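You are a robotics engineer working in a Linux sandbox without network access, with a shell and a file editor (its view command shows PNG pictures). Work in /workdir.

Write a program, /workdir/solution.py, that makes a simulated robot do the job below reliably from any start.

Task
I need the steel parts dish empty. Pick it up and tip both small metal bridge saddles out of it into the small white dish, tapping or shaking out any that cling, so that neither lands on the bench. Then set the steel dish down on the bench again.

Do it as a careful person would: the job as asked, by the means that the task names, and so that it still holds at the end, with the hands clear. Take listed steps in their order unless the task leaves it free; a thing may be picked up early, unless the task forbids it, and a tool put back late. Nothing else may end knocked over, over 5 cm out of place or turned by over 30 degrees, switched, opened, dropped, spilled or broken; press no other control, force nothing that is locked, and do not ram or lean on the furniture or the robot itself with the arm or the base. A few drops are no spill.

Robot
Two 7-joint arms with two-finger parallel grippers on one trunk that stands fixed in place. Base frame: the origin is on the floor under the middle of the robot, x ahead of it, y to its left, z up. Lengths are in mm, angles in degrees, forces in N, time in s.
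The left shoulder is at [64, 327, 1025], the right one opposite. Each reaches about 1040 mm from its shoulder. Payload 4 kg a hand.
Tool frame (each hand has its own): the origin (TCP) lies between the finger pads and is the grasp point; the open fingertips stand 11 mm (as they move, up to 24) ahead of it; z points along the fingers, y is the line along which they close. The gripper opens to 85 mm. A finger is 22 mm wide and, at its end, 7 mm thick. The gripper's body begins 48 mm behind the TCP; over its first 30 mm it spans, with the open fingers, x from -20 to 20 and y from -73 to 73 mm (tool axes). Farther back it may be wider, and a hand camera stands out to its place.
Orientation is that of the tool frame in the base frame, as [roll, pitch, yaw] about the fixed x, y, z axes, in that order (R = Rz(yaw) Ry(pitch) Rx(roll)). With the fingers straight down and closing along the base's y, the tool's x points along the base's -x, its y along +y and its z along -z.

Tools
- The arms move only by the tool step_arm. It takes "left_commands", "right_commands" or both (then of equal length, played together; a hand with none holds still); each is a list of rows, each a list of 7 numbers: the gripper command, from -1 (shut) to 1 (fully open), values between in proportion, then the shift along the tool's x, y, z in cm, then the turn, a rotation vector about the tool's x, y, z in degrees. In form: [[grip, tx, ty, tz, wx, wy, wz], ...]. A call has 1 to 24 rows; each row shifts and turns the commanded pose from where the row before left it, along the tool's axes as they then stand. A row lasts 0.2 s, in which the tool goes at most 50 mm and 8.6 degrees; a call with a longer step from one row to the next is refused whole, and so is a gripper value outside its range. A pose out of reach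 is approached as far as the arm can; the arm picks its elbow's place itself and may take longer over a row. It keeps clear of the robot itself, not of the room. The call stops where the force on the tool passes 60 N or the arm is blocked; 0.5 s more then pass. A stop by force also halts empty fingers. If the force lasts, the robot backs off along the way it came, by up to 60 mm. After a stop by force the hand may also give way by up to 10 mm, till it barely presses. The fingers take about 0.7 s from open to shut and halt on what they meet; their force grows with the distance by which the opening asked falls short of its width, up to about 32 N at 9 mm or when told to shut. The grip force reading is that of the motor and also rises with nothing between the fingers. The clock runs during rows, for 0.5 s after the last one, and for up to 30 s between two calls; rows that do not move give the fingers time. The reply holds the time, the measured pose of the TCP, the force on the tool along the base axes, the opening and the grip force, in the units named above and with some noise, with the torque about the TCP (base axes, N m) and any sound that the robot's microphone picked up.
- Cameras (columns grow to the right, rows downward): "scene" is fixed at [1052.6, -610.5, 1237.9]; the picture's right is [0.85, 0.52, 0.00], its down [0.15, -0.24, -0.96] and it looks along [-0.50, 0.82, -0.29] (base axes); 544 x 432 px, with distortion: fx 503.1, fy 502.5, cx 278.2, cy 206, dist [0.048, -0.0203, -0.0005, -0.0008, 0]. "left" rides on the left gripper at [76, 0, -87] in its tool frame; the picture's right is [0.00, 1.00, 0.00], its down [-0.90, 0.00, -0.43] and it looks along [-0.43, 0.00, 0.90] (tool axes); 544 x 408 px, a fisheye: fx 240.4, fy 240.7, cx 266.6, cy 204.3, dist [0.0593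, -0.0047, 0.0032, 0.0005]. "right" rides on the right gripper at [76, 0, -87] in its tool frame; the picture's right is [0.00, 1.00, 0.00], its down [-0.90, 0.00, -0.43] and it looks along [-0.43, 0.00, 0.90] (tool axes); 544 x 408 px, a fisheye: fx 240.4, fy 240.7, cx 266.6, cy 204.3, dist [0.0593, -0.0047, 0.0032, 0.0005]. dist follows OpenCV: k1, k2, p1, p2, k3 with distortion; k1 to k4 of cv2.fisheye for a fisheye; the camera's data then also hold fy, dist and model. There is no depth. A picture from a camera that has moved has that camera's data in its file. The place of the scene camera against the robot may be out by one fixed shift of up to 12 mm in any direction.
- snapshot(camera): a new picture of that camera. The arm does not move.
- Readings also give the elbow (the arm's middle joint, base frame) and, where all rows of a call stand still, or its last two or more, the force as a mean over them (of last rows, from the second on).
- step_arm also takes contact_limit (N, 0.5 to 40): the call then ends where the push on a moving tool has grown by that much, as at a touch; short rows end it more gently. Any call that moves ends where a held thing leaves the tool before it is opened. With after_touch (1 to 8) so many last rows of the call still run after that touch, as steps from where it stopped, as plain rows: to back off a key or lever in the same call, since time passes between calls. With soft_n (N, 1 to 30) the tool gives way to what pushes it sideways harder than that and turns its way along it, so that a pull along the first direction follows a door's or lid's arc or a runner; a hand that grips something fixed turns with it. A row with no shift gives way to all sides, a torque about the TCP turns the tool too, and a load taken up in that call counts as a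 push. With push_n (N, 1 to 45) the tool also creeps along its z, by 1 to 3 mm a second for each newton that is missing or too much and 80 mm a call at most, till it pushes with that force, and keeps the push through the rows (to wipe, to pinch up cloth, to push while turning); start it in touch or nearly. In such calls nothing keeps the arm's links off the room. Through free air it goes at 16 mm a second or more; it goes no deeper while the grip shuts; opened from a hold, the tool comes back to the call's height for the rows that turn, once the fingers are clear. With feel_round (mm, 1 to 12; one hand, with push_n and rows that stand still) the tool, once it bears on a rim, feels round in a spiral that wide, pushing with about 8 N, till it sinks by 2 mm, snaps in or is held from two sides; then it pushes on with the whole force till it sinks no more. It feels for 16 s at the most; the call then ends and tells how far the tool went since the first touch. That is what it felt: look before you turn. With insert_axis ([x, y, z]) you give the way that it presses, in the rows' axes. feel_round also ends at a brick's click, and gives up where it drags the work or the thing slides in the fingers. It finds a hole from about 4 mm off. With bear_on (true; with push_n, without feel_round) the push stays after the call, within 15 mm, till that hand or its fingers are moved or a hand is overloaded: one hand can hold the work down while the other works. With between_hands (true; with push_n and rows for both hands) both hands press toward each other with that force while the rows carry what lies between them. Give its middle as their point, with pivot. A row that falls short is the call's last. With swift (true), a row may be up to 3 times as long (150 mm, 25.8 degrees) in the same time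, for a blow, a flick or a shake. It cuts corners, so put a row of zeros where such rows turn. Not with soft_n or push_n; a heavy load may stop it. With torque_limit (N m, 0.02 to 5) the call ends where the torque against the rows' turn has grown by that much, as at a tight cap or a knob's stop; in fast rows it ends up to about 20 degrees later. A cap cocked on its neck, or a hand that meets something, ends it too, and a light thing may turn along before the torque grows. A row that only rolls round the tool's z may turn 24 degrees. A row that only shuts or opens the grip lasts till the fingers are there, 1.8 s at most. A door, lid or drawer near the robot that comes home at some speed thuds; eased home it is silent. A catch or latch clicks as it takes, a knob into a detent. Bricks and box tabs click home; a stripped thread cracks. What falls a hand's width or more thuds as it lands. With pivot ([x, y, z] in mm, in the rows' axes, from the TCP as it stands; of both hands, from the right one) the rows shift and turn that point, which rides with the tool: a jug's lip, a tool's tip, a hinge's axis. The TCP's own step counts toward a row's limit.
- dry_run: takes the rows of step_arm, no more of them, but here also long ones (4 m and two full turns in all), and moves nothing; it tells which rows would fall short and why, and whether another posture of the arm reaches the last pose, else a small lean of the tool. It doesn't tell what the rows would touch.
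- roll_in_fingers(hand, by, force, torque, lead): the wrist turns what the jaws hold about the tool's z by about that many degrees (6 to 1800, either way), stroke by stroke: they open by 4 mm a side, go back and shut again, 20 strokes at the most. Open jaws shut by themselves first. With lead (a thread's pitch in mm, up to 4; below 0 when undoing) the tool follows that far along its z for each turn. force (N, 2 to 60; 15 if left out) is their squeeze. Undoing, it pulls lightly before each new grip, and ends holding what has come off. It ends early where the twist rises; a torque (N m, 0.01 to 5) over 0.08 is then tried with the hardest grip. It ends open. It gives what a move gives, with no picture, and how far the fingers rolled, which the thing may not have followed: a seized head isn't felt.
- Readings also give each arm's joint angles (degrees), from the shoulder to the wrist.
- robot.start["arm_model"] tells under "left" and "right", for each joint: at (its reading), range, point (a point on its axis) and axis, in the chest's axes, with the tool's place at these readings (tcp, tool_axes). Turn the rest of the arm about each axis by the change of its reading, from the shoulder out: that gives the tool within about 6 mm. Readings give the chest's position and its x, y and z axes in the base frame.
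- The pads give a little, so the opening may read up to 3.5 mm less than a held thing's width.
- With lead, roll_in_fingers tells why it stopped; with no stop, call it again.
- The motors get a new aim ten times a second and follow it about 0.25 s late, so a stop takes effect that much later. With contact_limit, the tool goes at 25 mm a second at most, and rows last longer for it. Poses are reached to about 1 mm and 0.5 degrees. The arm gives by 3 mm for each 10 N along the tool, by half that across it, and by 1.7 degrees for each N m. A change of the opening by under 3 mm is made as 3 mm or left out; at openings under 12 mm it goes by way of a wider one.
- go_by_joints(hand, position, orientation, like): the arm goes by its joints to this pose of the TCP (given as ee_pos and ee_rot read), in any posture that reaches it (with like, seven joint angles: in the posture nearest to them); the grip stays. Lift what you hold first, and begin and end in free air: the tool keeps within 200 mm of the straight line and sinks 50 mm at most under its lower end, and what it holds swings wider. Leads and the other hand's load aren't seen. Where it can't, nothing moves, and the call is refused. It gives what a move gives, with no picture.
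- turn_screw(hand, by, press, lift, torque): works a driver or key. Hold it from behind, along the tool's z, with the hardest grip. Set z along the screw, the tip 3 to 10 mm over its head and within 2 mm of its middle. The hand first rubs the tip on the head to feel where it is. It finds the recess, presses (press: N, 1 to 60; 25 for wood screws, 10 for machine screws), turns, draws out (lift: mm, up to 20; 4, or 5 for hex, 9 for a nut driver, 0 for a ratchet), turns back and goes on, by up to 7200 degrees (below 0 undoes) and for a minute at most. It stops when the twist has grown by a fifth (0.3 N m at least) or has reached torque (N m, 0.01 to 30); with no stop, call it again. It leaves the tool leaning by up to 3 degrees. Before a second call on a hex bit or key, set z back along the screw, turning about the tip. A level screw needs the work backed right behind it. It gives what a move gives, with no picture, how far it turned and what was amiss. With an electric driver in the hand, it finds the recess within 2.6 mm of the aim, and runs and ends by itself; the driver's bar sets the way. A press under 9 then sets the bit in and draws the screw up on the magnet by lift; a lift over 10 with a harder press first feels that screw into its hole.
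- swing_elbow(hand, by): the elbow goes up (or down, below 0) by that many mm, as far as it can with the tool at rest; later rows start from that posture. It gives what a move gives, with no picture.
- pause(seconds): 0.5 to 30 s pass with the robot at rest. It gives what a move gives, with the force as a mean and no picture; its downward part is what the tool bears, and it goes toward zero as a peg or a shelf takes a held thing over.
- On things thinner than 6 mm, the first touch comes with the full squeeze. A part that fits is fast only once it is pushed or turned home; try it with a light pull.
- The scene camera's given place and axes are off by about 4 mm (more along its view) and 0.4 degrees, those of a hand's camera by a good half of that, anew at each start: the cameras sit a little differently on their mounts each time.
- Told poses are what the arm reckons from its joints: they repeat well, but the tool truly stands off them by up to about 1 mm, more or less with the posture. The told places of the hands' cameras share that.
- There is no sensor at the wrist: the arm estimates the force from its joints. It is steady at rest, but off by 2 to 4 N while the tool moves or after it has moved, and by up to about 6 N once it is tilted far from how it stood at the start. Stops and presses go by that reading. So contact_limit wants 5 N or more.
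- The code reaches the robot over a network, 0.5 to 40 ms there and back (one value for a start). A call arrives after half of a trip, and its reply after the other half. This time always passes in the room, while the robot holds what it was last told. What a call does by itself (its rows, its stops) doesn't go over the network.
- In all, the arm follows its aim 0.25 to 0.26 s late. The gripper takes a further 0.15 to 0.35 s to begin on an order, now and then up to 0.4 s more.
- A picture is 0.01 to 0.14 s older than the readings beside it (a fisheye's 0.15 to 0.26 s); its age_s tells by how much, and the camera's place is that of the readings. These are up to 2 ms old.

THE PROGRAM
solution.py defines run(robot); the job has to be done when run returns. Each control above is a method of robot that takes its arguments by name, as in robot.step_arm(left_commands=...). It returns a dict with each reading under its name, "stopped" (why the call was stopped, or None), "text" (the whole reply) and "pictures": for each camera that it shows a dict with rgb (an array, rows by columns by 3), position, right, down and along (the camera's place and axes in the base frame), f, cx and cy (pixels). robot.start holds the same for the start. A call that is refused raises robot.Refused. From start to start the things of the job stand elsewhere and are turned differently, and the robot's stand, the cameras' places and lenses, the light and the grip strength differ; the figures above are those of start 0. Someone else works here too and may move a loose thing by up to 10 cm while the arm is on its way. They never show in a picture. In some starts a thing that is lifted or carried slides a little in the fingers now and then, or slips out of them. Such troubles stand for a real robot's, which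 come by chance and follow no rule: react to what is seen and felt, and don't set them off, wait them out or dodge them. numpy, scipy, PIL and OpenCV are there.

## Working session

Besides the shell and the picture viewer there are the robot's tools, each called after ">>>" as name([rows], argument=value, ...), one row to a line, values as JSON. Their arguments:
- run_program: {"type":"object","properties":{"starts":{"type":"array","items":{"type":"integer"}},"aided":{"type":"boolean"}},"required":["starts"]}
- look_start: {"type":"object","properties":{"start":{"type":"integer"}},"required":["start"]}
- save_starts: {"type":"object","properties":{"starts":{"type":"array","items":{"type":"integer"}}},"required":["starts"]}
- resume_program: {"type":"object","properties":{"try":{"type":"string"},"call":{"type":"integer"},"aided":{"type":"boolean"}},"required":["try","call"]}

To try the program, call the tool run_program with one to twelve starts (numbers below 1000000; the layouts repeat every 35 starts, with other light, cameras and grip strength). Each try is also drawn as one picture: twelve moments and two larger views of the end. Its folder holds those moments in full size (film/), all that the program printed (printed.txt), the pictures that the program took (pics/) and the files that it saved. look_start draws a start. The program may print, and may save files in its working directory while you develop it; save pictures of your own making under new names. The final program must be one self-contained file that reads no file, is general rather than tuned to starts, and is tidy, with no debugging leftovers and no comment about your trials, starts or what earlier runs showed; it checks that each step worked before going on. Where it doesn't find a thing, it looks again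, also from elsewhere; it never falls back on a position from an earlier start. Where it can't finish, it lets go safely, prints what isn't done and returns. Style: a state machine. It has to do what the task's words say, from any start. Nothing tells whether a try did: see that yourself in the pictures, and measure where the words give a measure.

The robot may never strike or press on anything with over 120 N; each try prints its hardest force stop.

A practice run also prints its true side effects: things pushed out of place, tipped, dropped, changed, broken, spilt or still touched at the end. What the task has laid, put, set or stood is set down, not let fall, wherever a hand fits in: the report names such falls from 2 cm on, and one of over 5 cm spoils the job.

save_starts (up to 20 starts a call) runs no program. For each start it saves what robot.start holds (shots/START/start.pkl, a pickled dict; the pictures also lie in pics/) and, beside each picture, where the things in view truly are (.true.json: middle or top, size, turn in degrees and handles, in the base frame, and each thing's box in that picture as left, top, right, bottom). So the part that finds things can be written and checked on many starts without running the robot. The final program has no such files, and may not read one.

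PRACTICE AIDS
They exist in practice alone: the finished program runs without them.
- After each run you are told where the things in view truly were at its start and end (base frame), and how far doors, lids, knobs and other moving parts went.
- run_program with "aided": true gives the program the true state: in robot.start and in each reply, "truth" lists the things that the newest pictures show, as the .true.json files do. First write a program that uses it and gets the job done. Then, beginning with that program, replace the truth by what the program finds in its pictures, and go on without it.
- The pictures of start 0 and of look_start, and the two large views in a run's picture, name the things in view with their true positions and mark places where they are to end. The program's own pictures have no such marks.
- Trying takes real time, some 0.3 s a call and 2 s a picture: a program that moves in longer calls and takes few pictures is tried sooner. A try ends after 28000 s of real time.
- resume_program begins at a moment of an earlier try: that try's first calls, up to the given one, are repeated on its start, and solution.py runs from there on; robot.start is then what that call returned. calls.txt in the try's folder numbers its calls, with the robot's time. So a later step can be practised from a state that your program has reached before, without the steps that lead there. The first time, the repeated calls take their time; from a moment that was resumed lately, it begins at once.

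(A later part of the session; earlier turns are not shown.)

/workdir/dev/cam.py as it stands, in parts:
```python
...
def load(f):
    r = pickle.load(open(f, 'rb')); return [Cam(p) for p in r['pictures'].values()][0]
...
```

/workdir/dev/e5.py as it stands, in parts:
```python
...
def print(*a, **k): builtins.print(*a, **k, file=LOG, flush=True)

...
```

View /workdir/pics/m.png

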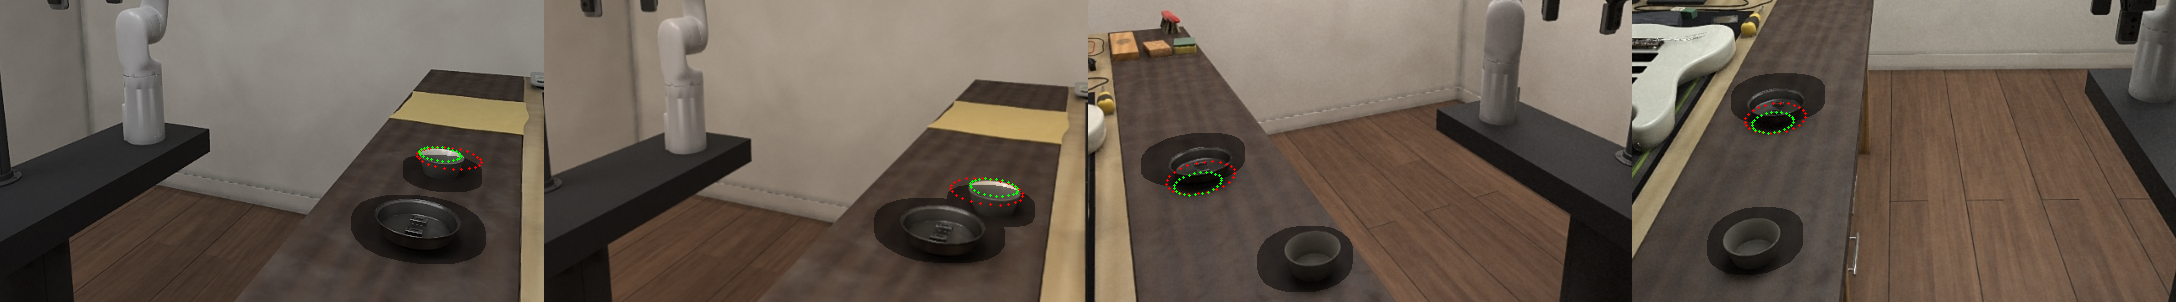

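```bash
cd /workdir && ls && ls src dev runs && cat src/10_head.py src/20_geom.py src/30_pic.py src/40_rims.py
```

```text
dev
pics
runs
shots
solution.py
src
start0
survey.py
zoom.py
dev:
base.py
cam.py
e1.py
e2.py
e3.py
e4.py
e5.py
evalfind.py
geo.py
kin.py
mont.py
msnap.py
prof.py
t1.py
t2.py

runs:
003_start1
004_start1
005_start21
006_start0
006_start2
006_start3
006_start8
007_start10
007_start11
007_start12
007_start13
007_start14
007_start16
007_start29
007_start4
007_start5
007_start6
007_start7
007_start9

src:
10_head.py
20_geom.py
30_pic.py
40_rims.py
"""Empty the steel parts dish into the small white dish and set it down again.

The steel dish is wider than the jaws, so one hand pinches its wall, carries it
low over the bench, brings the lip opposite the pinch over the white dish and
tips it about that lip. Both dishes are found by their round rims. Lengths are
in mm, angles in degrees, places in the base frame unless stated otherwise.
"""
import math
from dataclasses import dataclass

import cv2
import numpy as np
from scipy.optimize import least_squares
from scipy.spatial.transform import Rotation

HANDS = ("left", "right")
UP = np.array([0.0, 0.0, 1.0])
FLAT = np.array([1.0, 1.0, 0.0])


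@dataclass(frozen=True)
class Shape:
    """A round dish. Its frame lies in the middle of the rim, z up."""
    name: str
    radius: float
    height: float
    rings: tuple            # (radius, z, weight) of the edges seen from above


STEEL = Shape("steel dish", 49.0, 29.5, ((49.0, 0.0, 1.0), (40.5, -18.5, 0.6)))
WHITE = Shape("white dish", 33.0, 28.0, ((33.0, 0.0, 1.0),))


# ---------------------------------------------------------------- geometry

def unit(v):
    v = np.asarray(v, float)
    return v / np.linalg.norm(v)


def turn(axis, degrees):
    return Rotation.from_rotvec(unit(axis) * math.radians(degrees)).as_matrix()


def bearing(v):
    return math.degrees(math.atan2(v[1], v[0]))


def gap(a, b):
    """Level distance between two points."""
    return float(np.linalg.norm((a - b) * FLAT))


def circle(radius, z, count):
    a = np.linspace(0, 2 * np.pi, count, endpoint=False)
    return np.stack([radius * np.cos(a), radius * np.sin(a), np.full(count, z)], -1)


class Pose:
    """A place p and axes R (columns)."""

    def __init__(self, p, R=None):
        self.p = np.array(p, float)
        self.R = np.eye(3) if R is None else np.array(R, float)

    def __mul__(self, other):
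        return Pose(self.p + self.R @ other.p, self.R @ other.R)

    def inverse(self):
        return Pose(-self.R.T @ self.p, self.R.T)

    def place(self, points):
        return np.asarray(points, float) @ self.R.T + self.p

    def shifted(self, by):
        return Pose(self.p + by, self.R)

    def offset(self, other):
        """Distance and angle to another pose."""
        angle = Rotation.from_matrix(self.R.T @ other.R).magnitude()
        return float(np.linalg.norm(other.p - self.p)), math.degrees(angle)

    def tilt(self):
        return math.degrees(math.acos(np.clip(self.R[2, 2], -1, 1)))


# ---------------------------------------------------------------- pictures

class Picture:
    """A camera picture with its lens model and a mask of what may be used."""

    def __init__(self, data):
        self.rgb = np.asarray(data["rgb"])
        self.origin = np.array(data["position"], float)
        self.axes = np.array([data["right"], data["down"], data["along"]], float)
        self.focal = np.array([data["f"], data.get("fy", data["f"])], float)
        self.middle = np.array([data["cx"], data["cy"]], float)
        self.dist = np.append(np.array(data.get("dist", []), float), np.zeros(5))
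        self.fisheye = data.get("model") == "fisheye"
        # Brightness on a log scale, so that contrasts do not depend on the light.
        self.tone = np.log(self.rgb.astype(np.float32).mean(-1) + 12)
        self.clear = np.ones(self.tone.shape, np.uint8)

    def project(self, points):
        q = (np.asarray(points, float) - self.origin) @ self.axes.T
        x, y, z, k = q[..., 0], q[..., 1], q[..., 2], self.dist
        if self.fisheye:
            r = np.hypot(x, y) + 1e-9
            t = np.arctan2(r, z)
            scale = t * (1 + k[0] * t**2 + k[1] * t**4 + k[2] * t**6 + k[3] * t**8) / r
            return np.stack([x * scale, y * scale], -1) * self.focal + self.middle
        x, y = (np.clip(v / np.maximum(z, 1e-6), -1.2, 1.2) for v in (x, y))
        r2 = x * x + y * y
        scale = 1 + k[0] * r2 + k[1] * r2**2 + k[4] * r2**3
        u = x * scale + 2 * k[2] * x * y + k[3] * (r2 + 2 * x * x)
        v = y * scale + 2 * k[3] * x * y + k[2] * (r2 + 2 * y * y)
        return np.stack([u, v], -1) * self.focal + self.middle

    def sample(self, image, pixels):
        pixels = pixels.astype(np.float32)
        return cv2.remap(image, pixels[..., 0], pixels[..., 1], cv2.INTER_LINEAR,
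                         borderMode=cv2.BORDER_REPLICATE)

    def usable(self, pixels):
        pixels = pixels.astype(np.float32)
        return cv2.remap(self.clear, pixels[..., 0], pixels[..., 1], cv2.INTER_NEAREST) > 0

    def outline(self, points, margin=0):
        """Mask of the picture area covered by the convex hull of some points."""
        mask = np.zeros_like(self.clear)
        hull = cv2.convexHull(np.round(self.project(points)).astype(np.int32))
        cv2.fillConvexPoly(mask, hull, 1)
        return cv2.dilate(mask, np.ones((2 * margin + 1, 2 * margin + 1), np.uint8))

    def hide(self, points, margin=3):
        self.clear[self.outline(points, margin) > 0] = 0

    def hide_gripper(self, tool, opening):
        """Masks the hand that carries this camera."""
        half = opening / 2
        tip = 11 + 13 * math.sqrt(max(0.0, 1 - (opening / 85) ** 2))
        pad = [(11, half, tip), (11, half + 8, tip), (11, half, tip - 42), (11, half + 14, tip - 42)]
        link = [(19, half + 1, tip - 40), (14, half + 33, tip - 38), (14, 66, -68), (19, 2, -62)]
        body = [(20, 0, -48), (20, 45, -48), (38, 0, -85), (30, 45, -85)]
        for part in (pad, link, body):
            for side in (1, -1):
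                corners = np.array([(front * x, side * y, z) for x, y, z in part for front in (1, -1)])
                self.hide(tool.place(corners))


def find_rim(picture, shape, z, area, avoid=None):
    """Searches area (x0, x1, y0, y1) for a level rim at height z.

    Returns its middle and a score that nears 1 where a clean edge runs all round.
    """
    cell = 1.5
    border = shape.radius + 25
    xs = np.arange(area[0] - border, area[1] + border, cell)
    ys = np.arange(area[2] - border, area[3] + border, cell)
    grid = np.stack(np.meshgrid(xs, ys, [z], indexing="ij"), -1)[:, :, 0]
    pixels = picture.project(grid)
    seen = picture.usable(pixels).astype(np.float32)
    smooth = cv2.GaussianBlur(picture.tone, (0, 0), 0.8)
    du, dv = (picture.sample(cv2.Sobel(smooth, cv2.CV_32F, a, 1 - a, scale=1 / 8), pixels) for a in (1, 0))
    strength = du**2 + dv**2
    strength = seen * strength / (strength + 0.035**2)
    gx, gy = (du * d[..., 0] + dv * d[..., 1] for d in np.gradient(pixels, axis=(0, 1)))
    edge = strength * np.exp(2j * np.arctan2(gy, gx))

    reach = int(border / cell)
    kx, ky = np.mgrid[-reach:reach + 1, -reach:reach + 1] * cell
    r, across = np.hypot(kx, ky), 2 * np.arctan2(ky, kx)
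    ring = np.exp(-0.5 * ((r - shape.radius) / 1.2) ** 2)
    around = 1.0 * ((r > shape.radius + 10) & (r < border))

    def mean(image, weights, total):
        return cv2.filter2D(image.astype(np.float32), -1, (weights / total.sum()).astype(np.float32))

    score = mean(edge.real, ring * np.cos(across), ring) + mean(edge.imag, ring * np.sin(across), ring)
    score = score / np.maximum(mean(seen, ring, ring), 0.6) - 0.5 * mean(strength, around, around)
    if avoid is not None:
        score[np.linalg.norm((grid - avoid) * FLAT, axis=-1) < 60] = -1
    score, grid = (a[reach:-reach, reach:-reach] for a in (score, grid))
    best = np.unravel_index(np.argmax(score), score.shape)
    return grid[best], float(score[best])
```

```bash
cd /workdir && cat dev/base.py dev/geo.py dev/kin.py dev/e5.py
```

```text
import math, pickle, time
import cv2
import numpy as np
from scipy.spatial.transform import Rotation as Rot

UP = np.array([0., 0., 1.])
def unit(v):
    v = np.asarray(v, float); return v / np.linalg.norm(v)
def rot(axis, deg):
    return Rot.from_rotvec(unit(axis) * math.radians(deg)).as_matrix()
def frame(z, xhint):
    z = unit(z); x = unit(np.asarray(xhint, float) - z * np.dot(xhint, z))
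    return np.column_stack([x, np.cross(z, x), z])
def euler(R): return Rot.from_matrix(R).as_euler('xyz', degrees=True)
def from_euler(e): return Rot.from_euler('xyz', e, degrees=True).as_matrix()

class Bot:
    def __init__(s, robot):
        s.r = robot; s.last = robot.start; s.grip = {'left': 1., 'right': 1.}; s.n = 0
    def pose(s, h): return np.array(s.last[h + '_ee_pos'], float), from_euler(s.last[h + '_ee_rot'])
    def rows(s, h, poses, mm=40, deg=7):
        p, R = s.pose(h); rows = []
        for q, Q in poses:
            w = Rot.from_matrix(R.T @ Q).as_rotvec()
            n = max(1, math.ceil(np.linalg.norm(q - p) / mm - 1e-6), math.ceil(math.degrees(np.linalg.norm(w)) / deg - 1e-6))
            d = (q - p) / n
            for i in range(n):
                rows.append([s.grip[h], *(R.T @ d / 10), *np.degrees(w / n)])
                R = R @ Rot.from_rotvec(w / n).as_matrix()
            p = q
        return [[float(x) for x in r] for r in rows]
    def move(s, h, poses, mm=40, deg=7, **kw):
        rows = s.rows(h, poses, mm, deg)
        for i in range(0, len(rows), 24):
            s.last = s.r.step_arm(**{h + '_commands': rows[i:i + 24]}, **kw)
            if s.last['stopped']: print('STOP', s.last['stopped']); break
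        p, R = s.pose(h)
        print(h, 't', s.last['time_s'], 'err', (p - poses[-1][0]).round(1), round(math.degrees(Rot.from_matrix(R.T @ poses[-1][1]).magnitude()), 2), 'q', s.last[h + '_joint angles'], 'F', s.last[h + '_wrist_force'], s.last[h + '_wrist_torque'], 'w', s.last[h + '_width'], s.last[h + '_finger_force'])
        return s.last
    def joints(s, h, p, R, like=None):
        kw = {'like': [float(x) for x in like]} if like is not None else {}
        s.last = s.r.go_by_joints(hand=h, position=[float(x) for x in p], orientation=[float(x) for x in euler(R)], **kw)
        return s.last
    def setgrip(s, h, g, n=1):
        s.grip[h] = g
        s.last = s.r.step_arm(**{h + '_commands': [[g, 0, 0, 0, 0, 0, 0]] * n})
        print('grip', s.last[h + '_width'], s.last[h + '_finger_force'], s.last[h + '_wrist_force'], s.last[h + '_wrist_torque'])
    def snap(s, cam, name=None):
        r = s.r.snapshot(camera=cam)
        s.n += 1
        pickle.dump({**s.last, **r}, open(f'snap_{s.n:02d}_{name or cam}.pkl', 'wb'))
        return r
def truth(r, name): return [t for t in r['truth'] if t['name'] == name]
SH = {'left': np.array([64., 327, 1025]), 'right': np.array([64., -327, 1025])}
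def grip_pose(f, t, s, depth=13.0, rmid=43.5):
    f, t = math.radians(f), math.radians(t)
    w = np.array([-math.sin(f), 0, -math.cos(f)]); tau = np.array([0., s, 0])
    z = math.cos(t) * w + math.sin(t) * tau; x = -math.sin(t) * w + math.cos(t) * tau
    A = np.array([rmid, -2.5 * s, -depth])
    return A - 24 * z + 11 * x, np.column_stack([x, np.cross(z, x), z])
def az(v): return math.degrees(math.atan2(v[1], v[0]))
def show(r):
    for t in r['truth']:
        if t['name'] in ('steel parts dish', 'bridge saddle', 'small oil dish'): print('   ', t['name'][:6], t['centre'], t.get('yaw'), t.get('tilt'), end='')
    print()
    for l in r['text'].split('\n'):
        if 'sound' in l.lower() or 'hear' in l.lower(): print('   ', l)
from scipy.optimize import least_squares
class Kin:
    def __init__(s, start, h):
        m = start['arm_model'][h]; o = np.array(start['chest position'], float)
        s.at = np.array(m['at']); s.rng = np.array(m['range']); s.pt = np.array(m['point']) + o
        s.ax = np.array([unit(a) for a in m['axis']]); s.tcp = np.array(m['tcp']) + o
        s.R0 = Rot.from_matrix(np.array(m['tool_axes']).T).as_matrix(); s.h = h
    def fk(s, q):
        R = np.eye(3); t = np.zeros(3); P = []; A = []
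        turns = Rot.from_rotvec(s.ax * np.radians(q - s.at)[:, None]).as_matrix()
        for p, a, Q in zip(s.pt, s.ax, turns):
            P.append(R @ p + t); A.append(R @ a)
            t = t + R @ (p - Q @ p); R = R @ Q
        return R @ s.tcp + t, R @ s.R0, np.array(P), np.array(A)
    def step(s, q, p, R, n=4):
        for _ in range(n):
            x, X, P, A = s.fk(q)
            J = np.vstack([np.cross(A, x - P).T / 1000, A.T * 0.3])
            e = np.r_[(p - x) / 1000, 0.3 * Rot.from_matrix(R @ X.T).as_rotvec()]
            q = q + np.degrees(J.T @ np.linalg.solve(J @ J.T + 1e-5 * np.eye(6), e))
        return q
    def swivel(s, q):
        x, X, P, A = s.fk(q); d = unit(P[5] - P[1]); l = unit(np.cross(UP, d)); u = np.cross(d, l); e = P[3] - P[1]
        return math.degrees(math.atan2(e @ l, e @ u))
    def ik(s, p, R, swivel, flip):
        best = None
        def res(q):
            x, X, P, A = s.fk(q)
            return np.r_[x - p, 300 * Rot.from_matrix(R @ X.T).as_rotvec(), s.swivel(q) - swivel]
        a = math.degrees(math.atan2(*(p - s.pt[1])[1::-1])) * s.ax[0][2]
        for j5 in (-90, 90):
            for j7 in (-90, 90):
                r = least_squares(res, [a, 45, 0, 70, j5, 30 * flip, j7], max_nfev=40)
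                q = (r.x + 180) % 360 - 180
                if r.cost < 1 and q[5] * flip > 0 and q[1] > 0 and q[3] > 0 and abs(q[2]) < 100: return q
import builtins
LOG = open('log.txt', 'w')
def print(*a, **k): builtins.print(*a, **k, file=LOG, flush=True)

class Bot2(Bot):
    def __init__(s, robot):
        super().__init__(robot); s.cmd = {h: Bot.pose(s, h) for h in ('left', 'right')}
    def pose(s, h): return s.cmd[h]
    def meas(s, h): return Bot.pose(s, h)
    def move(s, h, poses, mm=40, deg=7, **kw):
        rows = s.rows(h, poses, mm, deg)
        for i in range(0, len(rows), 24):
            s.last = s.r.step_arm(**{h + '_commands': rows[i:i + 24]}, **kw)
            s.extra()
            if s.last['stopped']: print('STOP', s.last['stopped']); break
        p, R = s.meas(h)
        e = p - poses[-1][0]; ea = math.degrees(Rot.from_matrix(R.T @ poses[-1][1]).magnitude())
        s.cmd[h] = (p, R) if s.last['stopped'] or ea > 2 or np.linalg.norm(e) > 7 else poses[-1]
        print(h[0], 't', s.last['time_s'], 'err', e.round(1), round(ea, 1), 'q', np.round(s.last[h + '_joint angles']), 'F', s.last[h + '_wrist_force'], 'w', s.last[h + '_width'], s.last[h + '_finger_force'])
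    def extra(s):
        for l in s.last['text'].split('\n'):
            if not l.startswith(('left', 'right', 'time_s', 'chest', 'stopped')): print('  TEXT', l)
    def joints(s, h, p, R, like=None):
        super().joints(h, p, R, like); s.cmd[h] = s.meas(h); s.extra()
LIP = np.array([-49., 0, 0])
class Grip:
    def __init__(s, h, side, t):
        s.h, s.side, s.t = h, side, t
        s.p, s.R = grip_pose(20, t, side, depth=17.5, rmid=42.5)
    def tool(s, c, D): return c + D @ s.p, D @ s.R
    def dish(s, T, a):
        D = rot([0, 1, 0], -T) if T else np.eye(3)
        return rot(UP, a - az(D @ s.R[:, 2])) @ D
    def span(s, pose): return np.linalg.norm(pose[0] - 309.5 * pose[1][:, 2] - SH[s.h])
    def pour(s, W, T):
        a = az(W - SH[s.h]); out = s.dish(90, a)[:, 2]
        D = s.dish(T, a)
        return s.tool(W - 8 * out + UP * np.interp(T, [62, 80], [8, 4]) - D @ LIP, D)
    def carry(s, C, W):
        a0, a1 = az(C - SH[s.h]), az(W - SH[s.h])
        lip0 = C + s.dish(0, a0) @ LIP; lip1 = W - 8 * s.dish(90, a1)[:, 2]
        ps = []
        for u in np.linspace(0, 1, 19):
            T = 62 * max(0, (u - 0.25) / 0.75); D = s.dish(T, a0 + (a1 - a0) * u)
            low = min((D @ (np.array(v) - LIP))[2] for v in ((-42, 0, -20.5), (-30, 0, -29.5)))
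            lip = lip0 + (lip1 - lip0) * u; lip[2] = W[2] + 4.5 - low
            p, R = s.tool(lip - D @ LIP, D)
            while s.span((p, R)) > 712: p = p - unit((p - SH[s.h]) * [1, 1, 0])
            ps.append((p, R))
        return ps
def where(r):
    C = np.array(truth(r, 'steel parts dish')[0]['centre']); C[2] += 14.5
    W = np.array(truth(r, 'small oil dish')[0]['centre']); W[2] = 878
    return C, W
def plan(C, W):
    best = []
    for h in SH:
        for side in (1, -1):
            for t in (35, 40, 45, 50, 55):
                g = Grip(h, side, t); D = g.dish(0, az(C - SH[h]))
                sp = max(g.span(g.tool(C + 35 * UP, D)), g.span(g.pour(W, 62)))
                best.append((max(0, sp - 690) * 1.0 + max(0, t - 40) * 1.0 + abs(t - 40) * 0.1 + sp * 0.01 + (0 if (side == 1) == (h == 'right') else SIDEPEN), sp, g))
    best.sort(key=lambda x: x[0]); return best[0]
SIDEPEN = 5
def inhand(b, h, r, g):
    try:
        p, R = b.meas(h); D = R @ g.R.T; c = p - D @ g.p
        t = truth(r, 'steel parts dish')[0]; cc = np.array(t['centre'])
        print('   tilt', t['tilt'], 'exp', round(math.degrees(math.acos(min(1, D[2, 2])))), 'off', ((cc - c) @ D + [0, 0, 14.5]).round(1), 'saddles', [((np.array(t['centre']) - cc) @ D).round(0) for t in truth(r, 'bridge saddle')], 'white', truth(r, 'small oil dish')[0]['centre'])
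    except IndexError: print('   (not all in view)')
def run(robot):
    b = Bot2(robot)
    C, W = where(robot.start)
    _, sp, g = plan(C, W); h = g.h
    print('PLAN', h, g.side, g.t, round(sp), C, W)
    k = Kin(robot.start, h)
    D0 = g.dish(0, az(C - SH[h])); p, R = g.tool(C, D0)
    a = az(C - SH[h]); fw = rot(UP, a)[:, 0]
    Rl = frame(fw * math.sin(math.radians(40)) - UP * math.cos(math.radians(40)), UP)
    pl = C - 50 * fw + 75 * UP
    q = k.ik(p, R, 0, 1)
    print('like', q)
    sg = 1 if h == 'left' else -1
    Rs = frame([math.sin(math.radians(55)), -0.25 * sg, -math.cos(math.radians(55))], UP)
    b.joints(h, np.array([680., 120 * sg, 1100]), Rs, k.ik(np.array([680., 120 * sg, 1100]), Rs, 0, -1)); r = b.snap(h, 'survey'); show(r)
    b.move(h, [(pl + 60 * UP - 40 * fw, Rl)]); show(b.snap(h, 'far'))
    b.move(h, [(pl, Rl)]); r = b.snap(h, 'near'); show(r)
    C2 = np.array(truth(r, 'steel parts dish')[0]['centre']) + 14.5 * UP
    if np.linalg.norm(C2 - C) > 3: print('MOVED steel', C2 - C); C = C2
    D0 = g.dish(0, az(C - SH[h])); p, R = g.tool(C, D0)
    w = D0 @ [-math.sin(math.radians(15)), 0, -math.cos(math.radians(15))]
    b.grip[h] = -0.55
    b.move(h, [(p - 45 * w, R)]); r = b.snap(h, 'pre'); show(r)
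    C2 = np.array(truth(r, 'steel parts dish')[0]['centre']) + 14.5 * UP
    if np.linalg.norm(C2 - C) > 3:
        print('MOVED steel late', C2 - C); C = C2
        D0 = g.dish(0, az(C - SH[h])); p, R = g.tool(C, D0); b.move(h, [(p - 45 * w, R)])
    b.move(h, [(p - 6 * w, R)], mm=10)
    b.setgrip(h, -0.7)
    b.move(h, [(p + 7 * w, R)], mm=1.5, contact_limit=5)
    p1 = b.meas(h)[0]; print('touch', (p1 - p) @ w)
    p = p + w * ((p1 - p) @ w - 0.7)
    b.move(h, [(p, R)])
    b.setgrip(h, -1)
    b.move(h, [(p + 15 * UP, R)], mm=8); inhand(b, h, b.last, g)
    r = b.snap(h, 'lift'); inhand(b, h, r, g); 
    C_, W2 = where(b.r.snapshot(camera='scene')) if 0 else (None, W)
    ws = truth(r, 'small oil dish')
    if ws:
        W2 = np.array(ws[0]['centre']); W2[2] = 878
        if np.linalg.norm(W2 - W) > 3: print('MOVED white', W2 - W); W = W2
    path = g.carry(C, W)
    b.move(h, path[:10], mm=30); inhand(b, h, b.last, g)
    b.move(h, path[10:], mm=30)
    r = b.snap(h, 'T62'); inhand(b, h, r, g)
    ws = truth(r, 'small oil dish')
    if ws:
        W2 = np.array(ws[0]['centre']); W2[2] = 878
        if np.linalg.norm(W2 - W) > 3: print('MOVED white late', W2 - W); W = W2; b.move(h, [g.pour(W, 62)], mm=15)
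    T0 = 62
    for T in (86, 110):
        b.move(h, [g.pour(W, x) for x in np.linspace(T0, T, 9)[1:]]); T0 = T
        r = b.snap(h, 'T%d' % T) if T in (98, 110) else b.last; inhand(b, h, r, g)
    b.move(h, [g.pour(W, x) for x in np.linspace(110, 62, 9)[1:]])
    inhand(b, h, b.snap(h, 'back62'), g)
    b.move(h, g.carry(C, W)[::-1], mm=30); inhand(b, h, b.last, g)
    b.move(h, [(p + 20 * UP, R)], mm=10); inhand(b, h, b.snap(h, 'hover'), g)
    b.move(h, [(p, R)], mm=2, contact_limit=8)
    b.setgrip(h, -0.55)
    b.move(h, [(p - 45 * w, R)], mm=15); b.grip[h] = 1; b.move(h, [(pl, Rl)])
    show(b.snap(h, 'end_steel'))
    fw = rot(UP, az(W - SH[h]))[:, 0]
    Rl = frame(fw * math.sin(math.radians(50)) - UP * math.cos(math.radians(50)), UP)
    b.grip[h] = 1
    b.move(h, [(W - 40 * fw + 55 * UP, Rl)])
    r = b.snap(h, 'end_white'); show(r)
    print('RESULT', [(np.array(t['centre']) - W).round(0) for t in truth(r, 'bridge saddle')])
```

```bash
cd /workdir && cat dev/evalfind.py dev/msnap.py dev/mont.py; ls runs/007_start5 runs/006_start2; cat runs/007_start5/log.txt; nproc
```

```text
import pickle, json, glob, time, sys
def tr(things,name):
    t=[x for x in things if x['name']==name]
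    return np.array(t[0]['centre']) if t else None
def one(tag,pic,C,W):
    t=time.time()
    c,sc=find_rim(pic,STEEL,879.5,(600,1080,-450,500))
    w,sw=find_rim(pic,WHITE,878,(600,1080,-450,500),avoid=c)
    pic2=pic; keep=pic.clear.copy()
    pic.hide(C+circle(70,15,20),6); pic.hide(W+circle(50,0,20),6)
    _,fc=find_rim(pic,STEEL,879.5,(600,1080,-450,500)); _,fw=find_rim(pic,WHITE,878,(600,1080,-450,500))
    return (tag,round(gap(c,C)),round(sc,2),round(fc,2),round(gap(w,W)),round(sw,2),round(fw,2))
rows=[]
for d in sorted(glob.glob('shots/*'),key=lambda x:int(x[6:])):
    s=pickle.load(open(d+'/start.pkl','rb')); th=json.load(open(d+'/pics/000_scene.true.json'))['things']
    rows.append(one(d,Picture(s['pictures']['scene']),tr(th,'steel parts dish'),tr(th,'small oil dish')))
for f in sorted(glob.glob('runs/*/snap_*survey.pkl')):
    r=pickle.load(open(f,'rb')); h=list(r['pictures'])[0]; p=Picture(r['pictures'][h])
    p.hide_gripper(Pose(r[h+'_ee_pos'],Rotation.from_euler('xyz',r[h+'_ee_rot'],degrees=True).as_matrix()),r[h+'_width'])
    C,W=tr(r['truth'],'steel parts dish'),tr(r['truth'],'small oil dish')
    if C is not None and W is not None: rows.append(one(f[5:16],p,C,W))
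for r in rows: print(*r)
import sys, cv2, numpy as np, pickle
out=sys.argv[1]; cols=int(sys.argv[2]); sc=float(sys.argv[3]); fs=sys.argv[4:]
ims=[]
for f in fs:
    r=pickle.load(open(f,'rb')); a=list(r['pictures'].values())[0]['rgb'][:,:,::-1]; a=cv2.resize(a,(int(544*sc),int(408*sc)),interpolation=cv2.INTER_CUBIC if sc>1 else cv2.INTER_AREA)
    cv2.putText(a,f[5:-4].replace('snap_',''),(5,15),0,0.45,(0,255,255),1); ims.append(a)
while len(ims)%cols: ims.append(np.zeros_like(ims[0]))
cv2.imwrite(out,np.vstack([np.hstack(ims[i:i+cols]) for i in range(0,len(ims),cols)]))
import sys, cv2, numpy as np, glob
out=sys.argv[1]; cols=int(sys.argv[2]); sc=float(sys.argv[3]); fs=sys.argv[4:]
ims=[]
for f in fs:
    a=cv2.imread(f); a=cv2.resize(a,(int(544*sc),int(408*sc)),interpolation=cv2.INTER_CUBIC if sc>1 else cv2.INTER_AREA)
    cv2.putText(a,f.split('/')[-1][:-4],(5,15),0,0.5,(0,255,255),1); ims.append(a)
while len(ims)%cols: ims.append(np.zeros_like(ims[0]))
cv2.imwrite(out,np.vstack([np.hstack(ims[i:i+cols]) for i in range(0,len(ims),cols)]))
runs/006_start2:
calls.txt
film
film.png
pics
printed.txt
snap_01_far.pkl
snap_02_near.pkl
snap_03_pre.pkl
snap_04_lift.pkl
snap_05_lift_scene.pkl
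snap_06_T62.pkl
snap_07_T98.pkl
snap_08_T110.pkl
snap_09_back62.pkl
snap_10_end_steel.pkl
snap_11_end_white.pkl
solution.py

runs/007_start5:
calls.txt
film
film.png
log.txt
pics
printed.txt
snap_01_survey.pkl
snap_02_far.pkl
snap_03_near.pkl
snap_04_pre.pkl
snap_05_lift.pkl
snap_06_T62.pkl
snap_07_T110.pkl
snap_08_back62.pkl
snap_09_hover.pkl
snap_10_end_steel.pkl
snap_11_end_white.pkl
solution.py
PLAN right 1 40 577 [ 850.  -150.   879.5] [740. -16. 878.]
like [  9.00776151  49.23735612   1.24934207  78.10270554 -23.60218298
   9.53667332  -3.61934023]
    steel  [850.0, -150.0, 865.0] -90.0 0    small  [740.0, -16.0, 864.0] 67.0 0    bridge [850.0, -165.0, 867.0] -90.0 0    bridge [850.0, -135.0, 867.0] -90.0 0
r t 10.4 err [-0.2  0.5 -0.5] 0.6 q [  -5.   37.  -31.   79. -143.  -32.  153.] F [-0.5, 0.7, 0.8] w 85.2 0.1
    steel  [850.0, -150.0, 865.0] -90.0 0    small  [740.0, -16.0, 864.0] 67.0 0    bridge [850.0, -165.0, 867.0] -90.0 0    bridge [850.0, -135.0, 867.0] -90.0 0
r t 11.6 err [-0.4  0.8 -0.9] 0.5 q [  -2.   46.  -28.   74. -138.  -28.  150.] F [0.3, 0.9, -0.3] w 85.2 0.0
    steel  [850.0, -150.0, 865.0] -90.0 0    small  [740.0, -16.0, 864.0] 67.0 0    bridge [850.0, -165.0, 867.0] -90.0 0    bridge [850.0, -135.0, 867.0] -90.0 0
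r t 13.2 err [-1.   1.4 -1. ] 0.2 q [  -3.   47.  -20.   77. -145.  -16.  128.] F [-0.1, 1.2, 0.2] w 19.2 0.1
    steel  [850.0, -150.0, 865.0] -90.0 0    small  [740.0, -16.0, 864.0] 67.0 0    bridge [850.0, -165.0, 867.0] -90.0 0    bridge [850.0, -135.0, 867.0] -90.0 0
r t 14.6 err [ 0.1  1.6 -1. ] 0.2 q [   0.   50.  -16.   78. -143.  -11.  124.] F [-0.4, 0.5, -0.9] w 19.2 0.1
grip 12.4 0.2 [-1.2, 0.4, -0.6] [0.01, -0.35, 0.13]
STOP stopped in row 8 (right hand): the force on the tool changed by as much as was asked; the commanded pose now lies on the row's line, as far along as the tool got
r t 17.8 err [-0.3 -0.2  6.5] 0.2 q [   0.   51.  -15.   78. -142.  -11.  123.] F [0.1, 0.2, 1.7] w 12.4 0.2
touch 0.6067369095722921
r t 18.5 err [-0.6 -0.6 -0.2] 0.2 q [   0.   50.  -15.   78. -142.  -10.  123.] F [-0.2, 0.4, 0.9] w 12.4 0.1
grip 4.8 33.8 [0.9, 2.0, 1.0] [-0.04, -0.21, 0.16]
r t 20.6 err [-1.2 -1.1 -1.6] 0.2 q [  -1.   50.  -17.   77. -142.  -13.  124.] F [-0.6, 0.4, -4.2] w 4.8 33.9
   tilt 1 exp 0 off [ 2.9 -0.3 -2.3] saddles [array([15.,  3.,  3.]), array([-15.,  -2.,   2.])] white [740.0, -16.0, 864.0]
   tilt 1 exp 0 off [ 2.9 -0.3 -2.3] saddles [array([15.,  3.,  3.]), array([-15.,  -2.,   2.])] white [740.0, -16.0, 864.0]
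r t 24.1 err [-0.4 -0.8 -0.4] 0.3 q [  -6.   52.  -38.   68. -134.  -31.  158.] F [0.1, 1.3, -3.7] w 4.0 32.4
   tilt 22 exp 20 off [ 1.5  1.7 -4.8] saddles [array([-23.,  -3.,   1.]), array([-33.,  -5.,   1.])] white [740.0, -16.0, 864.0]
r t 27.5 err [ 0.4 -1.4  0.2] 0.4 q [ -0.  46. -36.  86. -74. -16. 148.] F [0.5, 0.5, -2.2] w 4.0 32.9
   tilt 62 exp 62 off [ 1.3  1.7 -3.7] saddles [array([-23.,  -3.,   1.]), array([-33.,  -5.,   1.])] white [740.0, -16.0, 864.0]
r t 29.7 err [-0.4 -0.6 -0.4] 0.3 q [ -8.  55. -52. 103. -21. -44. 128.] F [0.0, -0.1, -4.1] w 2.8 31.0
   tilt 87 exp 86 off [ -1.6   1.6 -10.1] saddles [array([-70.,   2.,  20.]), array([-73.,  -5.,  39.])] white [740.0, -16.0, 864.0]
r t 31.9 err [-0.2 -0.1  0.6] 0.3 q [ -3.  65. -46. 112.   4. -76. 130.] F [0.6, -0.5, -4.1] w 2.8 31.1
   tilt 110 exp 110 off [-1.9  1.3 -9.5] saddles [array([-70.,   2.,  29.]), array([-65.,  -5.,  49.])] white [740.0, -16.0, 864.0]
r t 34.5 err [-0.  -0.1  3.5] 0.5 q [  6.  42. -23.  87. -64.  -8. 131.] F [1.1, -0.3, 1.1] w 2.4 30.7
   tilt 63 exp 62 off [ -3.1   3.3 -13.6] saddles [array([-72.,  -1.,  13.]), array([-82., -11.,  28.])] white [740.0, -16.0, 864.0]
r t 42.3 err [-0.5  0.1  1.1] 0.3 q [ 31.  52.  44.  78. -80.  32.  31.] F [0.1, 0.3, -2.6] w 3.2 30.4
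   tilt 16 exp 0 off [  2.    1.5 -26.8] saddles [array([-117., -121.,  -13.]), array([-113., -142.,  -15.])] white [740.0, -16.0, 864.0]
r t 43.2 err [-0.2  0.2  1.1] 0.3 q [ 30.  53.  43.  78. -81.  31.  33.] F [-0.9, 0.3, -0.9] w 2.8 30.8
   tilt 6 exp 0 off [ -2.2   2.7 -18.4] saddles [array([-113., -123.,   -9.]), array([-109., -143.,  -11.])] white [740.0, -16.0, 864.0]
STOP stopped in row 8 (right hand): the force on the tool changed by as much as was asked; the commanded pose now lies on the row's line, as far along as the tool got
r t 45.5 err [-0.8  0.4 14.4] 0.5 q [ 30.  53.  41.  79. -83.  30.  35.] F [-0.1, 0.0, 0.2] w 2.4 31.0
grip 18.8 0.2 [-0.5, 0.2, -0.2] [0.05, -0.25, 0.18]
r t 48.5 err [ 0.4 -1.  -0.3] 0.5 q [ 30.  51.  44.  78. -77.  33.  30.] F [0.0, 0.9, -0.8] w 18.8 0.0
r t 50.1 err [ 0.8 -0.2 -1. ] 0.8 q [ 37.  49.  48.  76. -62.  37.  41.] F [-0.3, -0.3, -0.1] w 85.2 0.1
    steel  [853.0, -147.0, 865.0] -85.0 0    small  [740.0, -16.0, 864.0] 67.0 0    bridge [751.0, -16.0, 859.0] 24.0 90    bridge [730.0, -17.0, 857.0] 122.0 0
r t 52.0 err [ 0.5 -0.2 -0.2] 0.6 q [  47.   41.   35.  100. -112.   19.  100.] F [0.9, -0.7, -1.1] w 85.2 0.0
    steel  [853.0, -147.0, 865.0] -85.0 0    small  [740.0, -16.0, 864.0] 67.0 0    bridge [751.0, -16.0, 859.0] 24.0 90    bridge [730.0, -17.0, 857.0] 122.0 0
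RESULT [array([ 11.,   0., -19.]), array([-10.,  -1., -21.])]
2
```

```bash
cd /workdir && python3 dev/msnap.py /tmp/m1.png 4 0.9 runs/007_start5/snap_*.pkl 2>&1 | tail -3; python3 -c "
import pickle
r=pickle.load(open('runs/007_start5/snap_06_T62.pkl','rb'))
print(r.keys()); print(r['text']); print({k:v for k,v in list(r['pictures'].values())[0].items() if k!='rgb'}); print([t for t in r['truth'] if 'dish' in t['name'] or 'saddle' in t['name']])"
```

```text
dict_keys(['stopped', 'text', 'time_s', 'left_ee_pos', 'left_ee_rot', 'left_wrist_force', 'left_wrist_torque', 'left_width', 'left_finger_force', 'left_joint angles', 'left_elbow', 'right_ee_pos', 'right_ee_rot', 'right_wrist_force', 'right_wrist_torque', 'right_width', 'right_finger_force', 'right_joint angles', 'right_elbow', "right joints allow a turn about the tool's z of", 'chest position', 'chest axes', 'truth', 'pictures', 'taken'])
taken
{'position': array([ 713.1,  -10. , 1063.9]), 'right': array([ 0.666 , -0.3382,  0.6649]), 'down': array([-0.2888, -0.9388, -0.1881]), 'along': array([ 0.6878, -0.0668, -0.7229]), 'f': 240.4, 'cx': 266.6, 'cy': 204.3, 'fy': 240.7, 'dist': array([ 0.0593, -0.0047,  0.0032,  0.0005]), 'model': 'fisheye', 'age_s': 0.192}
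[{'name': 'steel parts dish', 'centre': [784.0, -36.0, 922.0], 'size': [100.0, 98.0, 30.0], 'yaw': -4.0, 'tilt': 62, 'foot_top_z': [864.0, 979.0]}, {'name': 'small oil dish', 'centre': [740.0, -16.0, 864.0], 'size': [68.0, 66.0, 29.0], 'yaw': 67.0, 'tilt': 0, 'foot_top_z': [850.0, 879.0]}, {'name': 'bridge saddle', 'centre': [772.0, -33.0, 902.0], 'size': [10.0, 20.0, 6.0], 'yaw': -9.0, 'tilt': 62, 'foot_top_z': [895.0, 908.0]}, {'name': 'bridge saddle', 'centre': [767.0, -33.0, 893.0], 'size': [10.0, 20.0, 6.0], 'yaw': -9.0, 'tilt': 63, 'foot_top_z': [886.0, 900.0]}]
```

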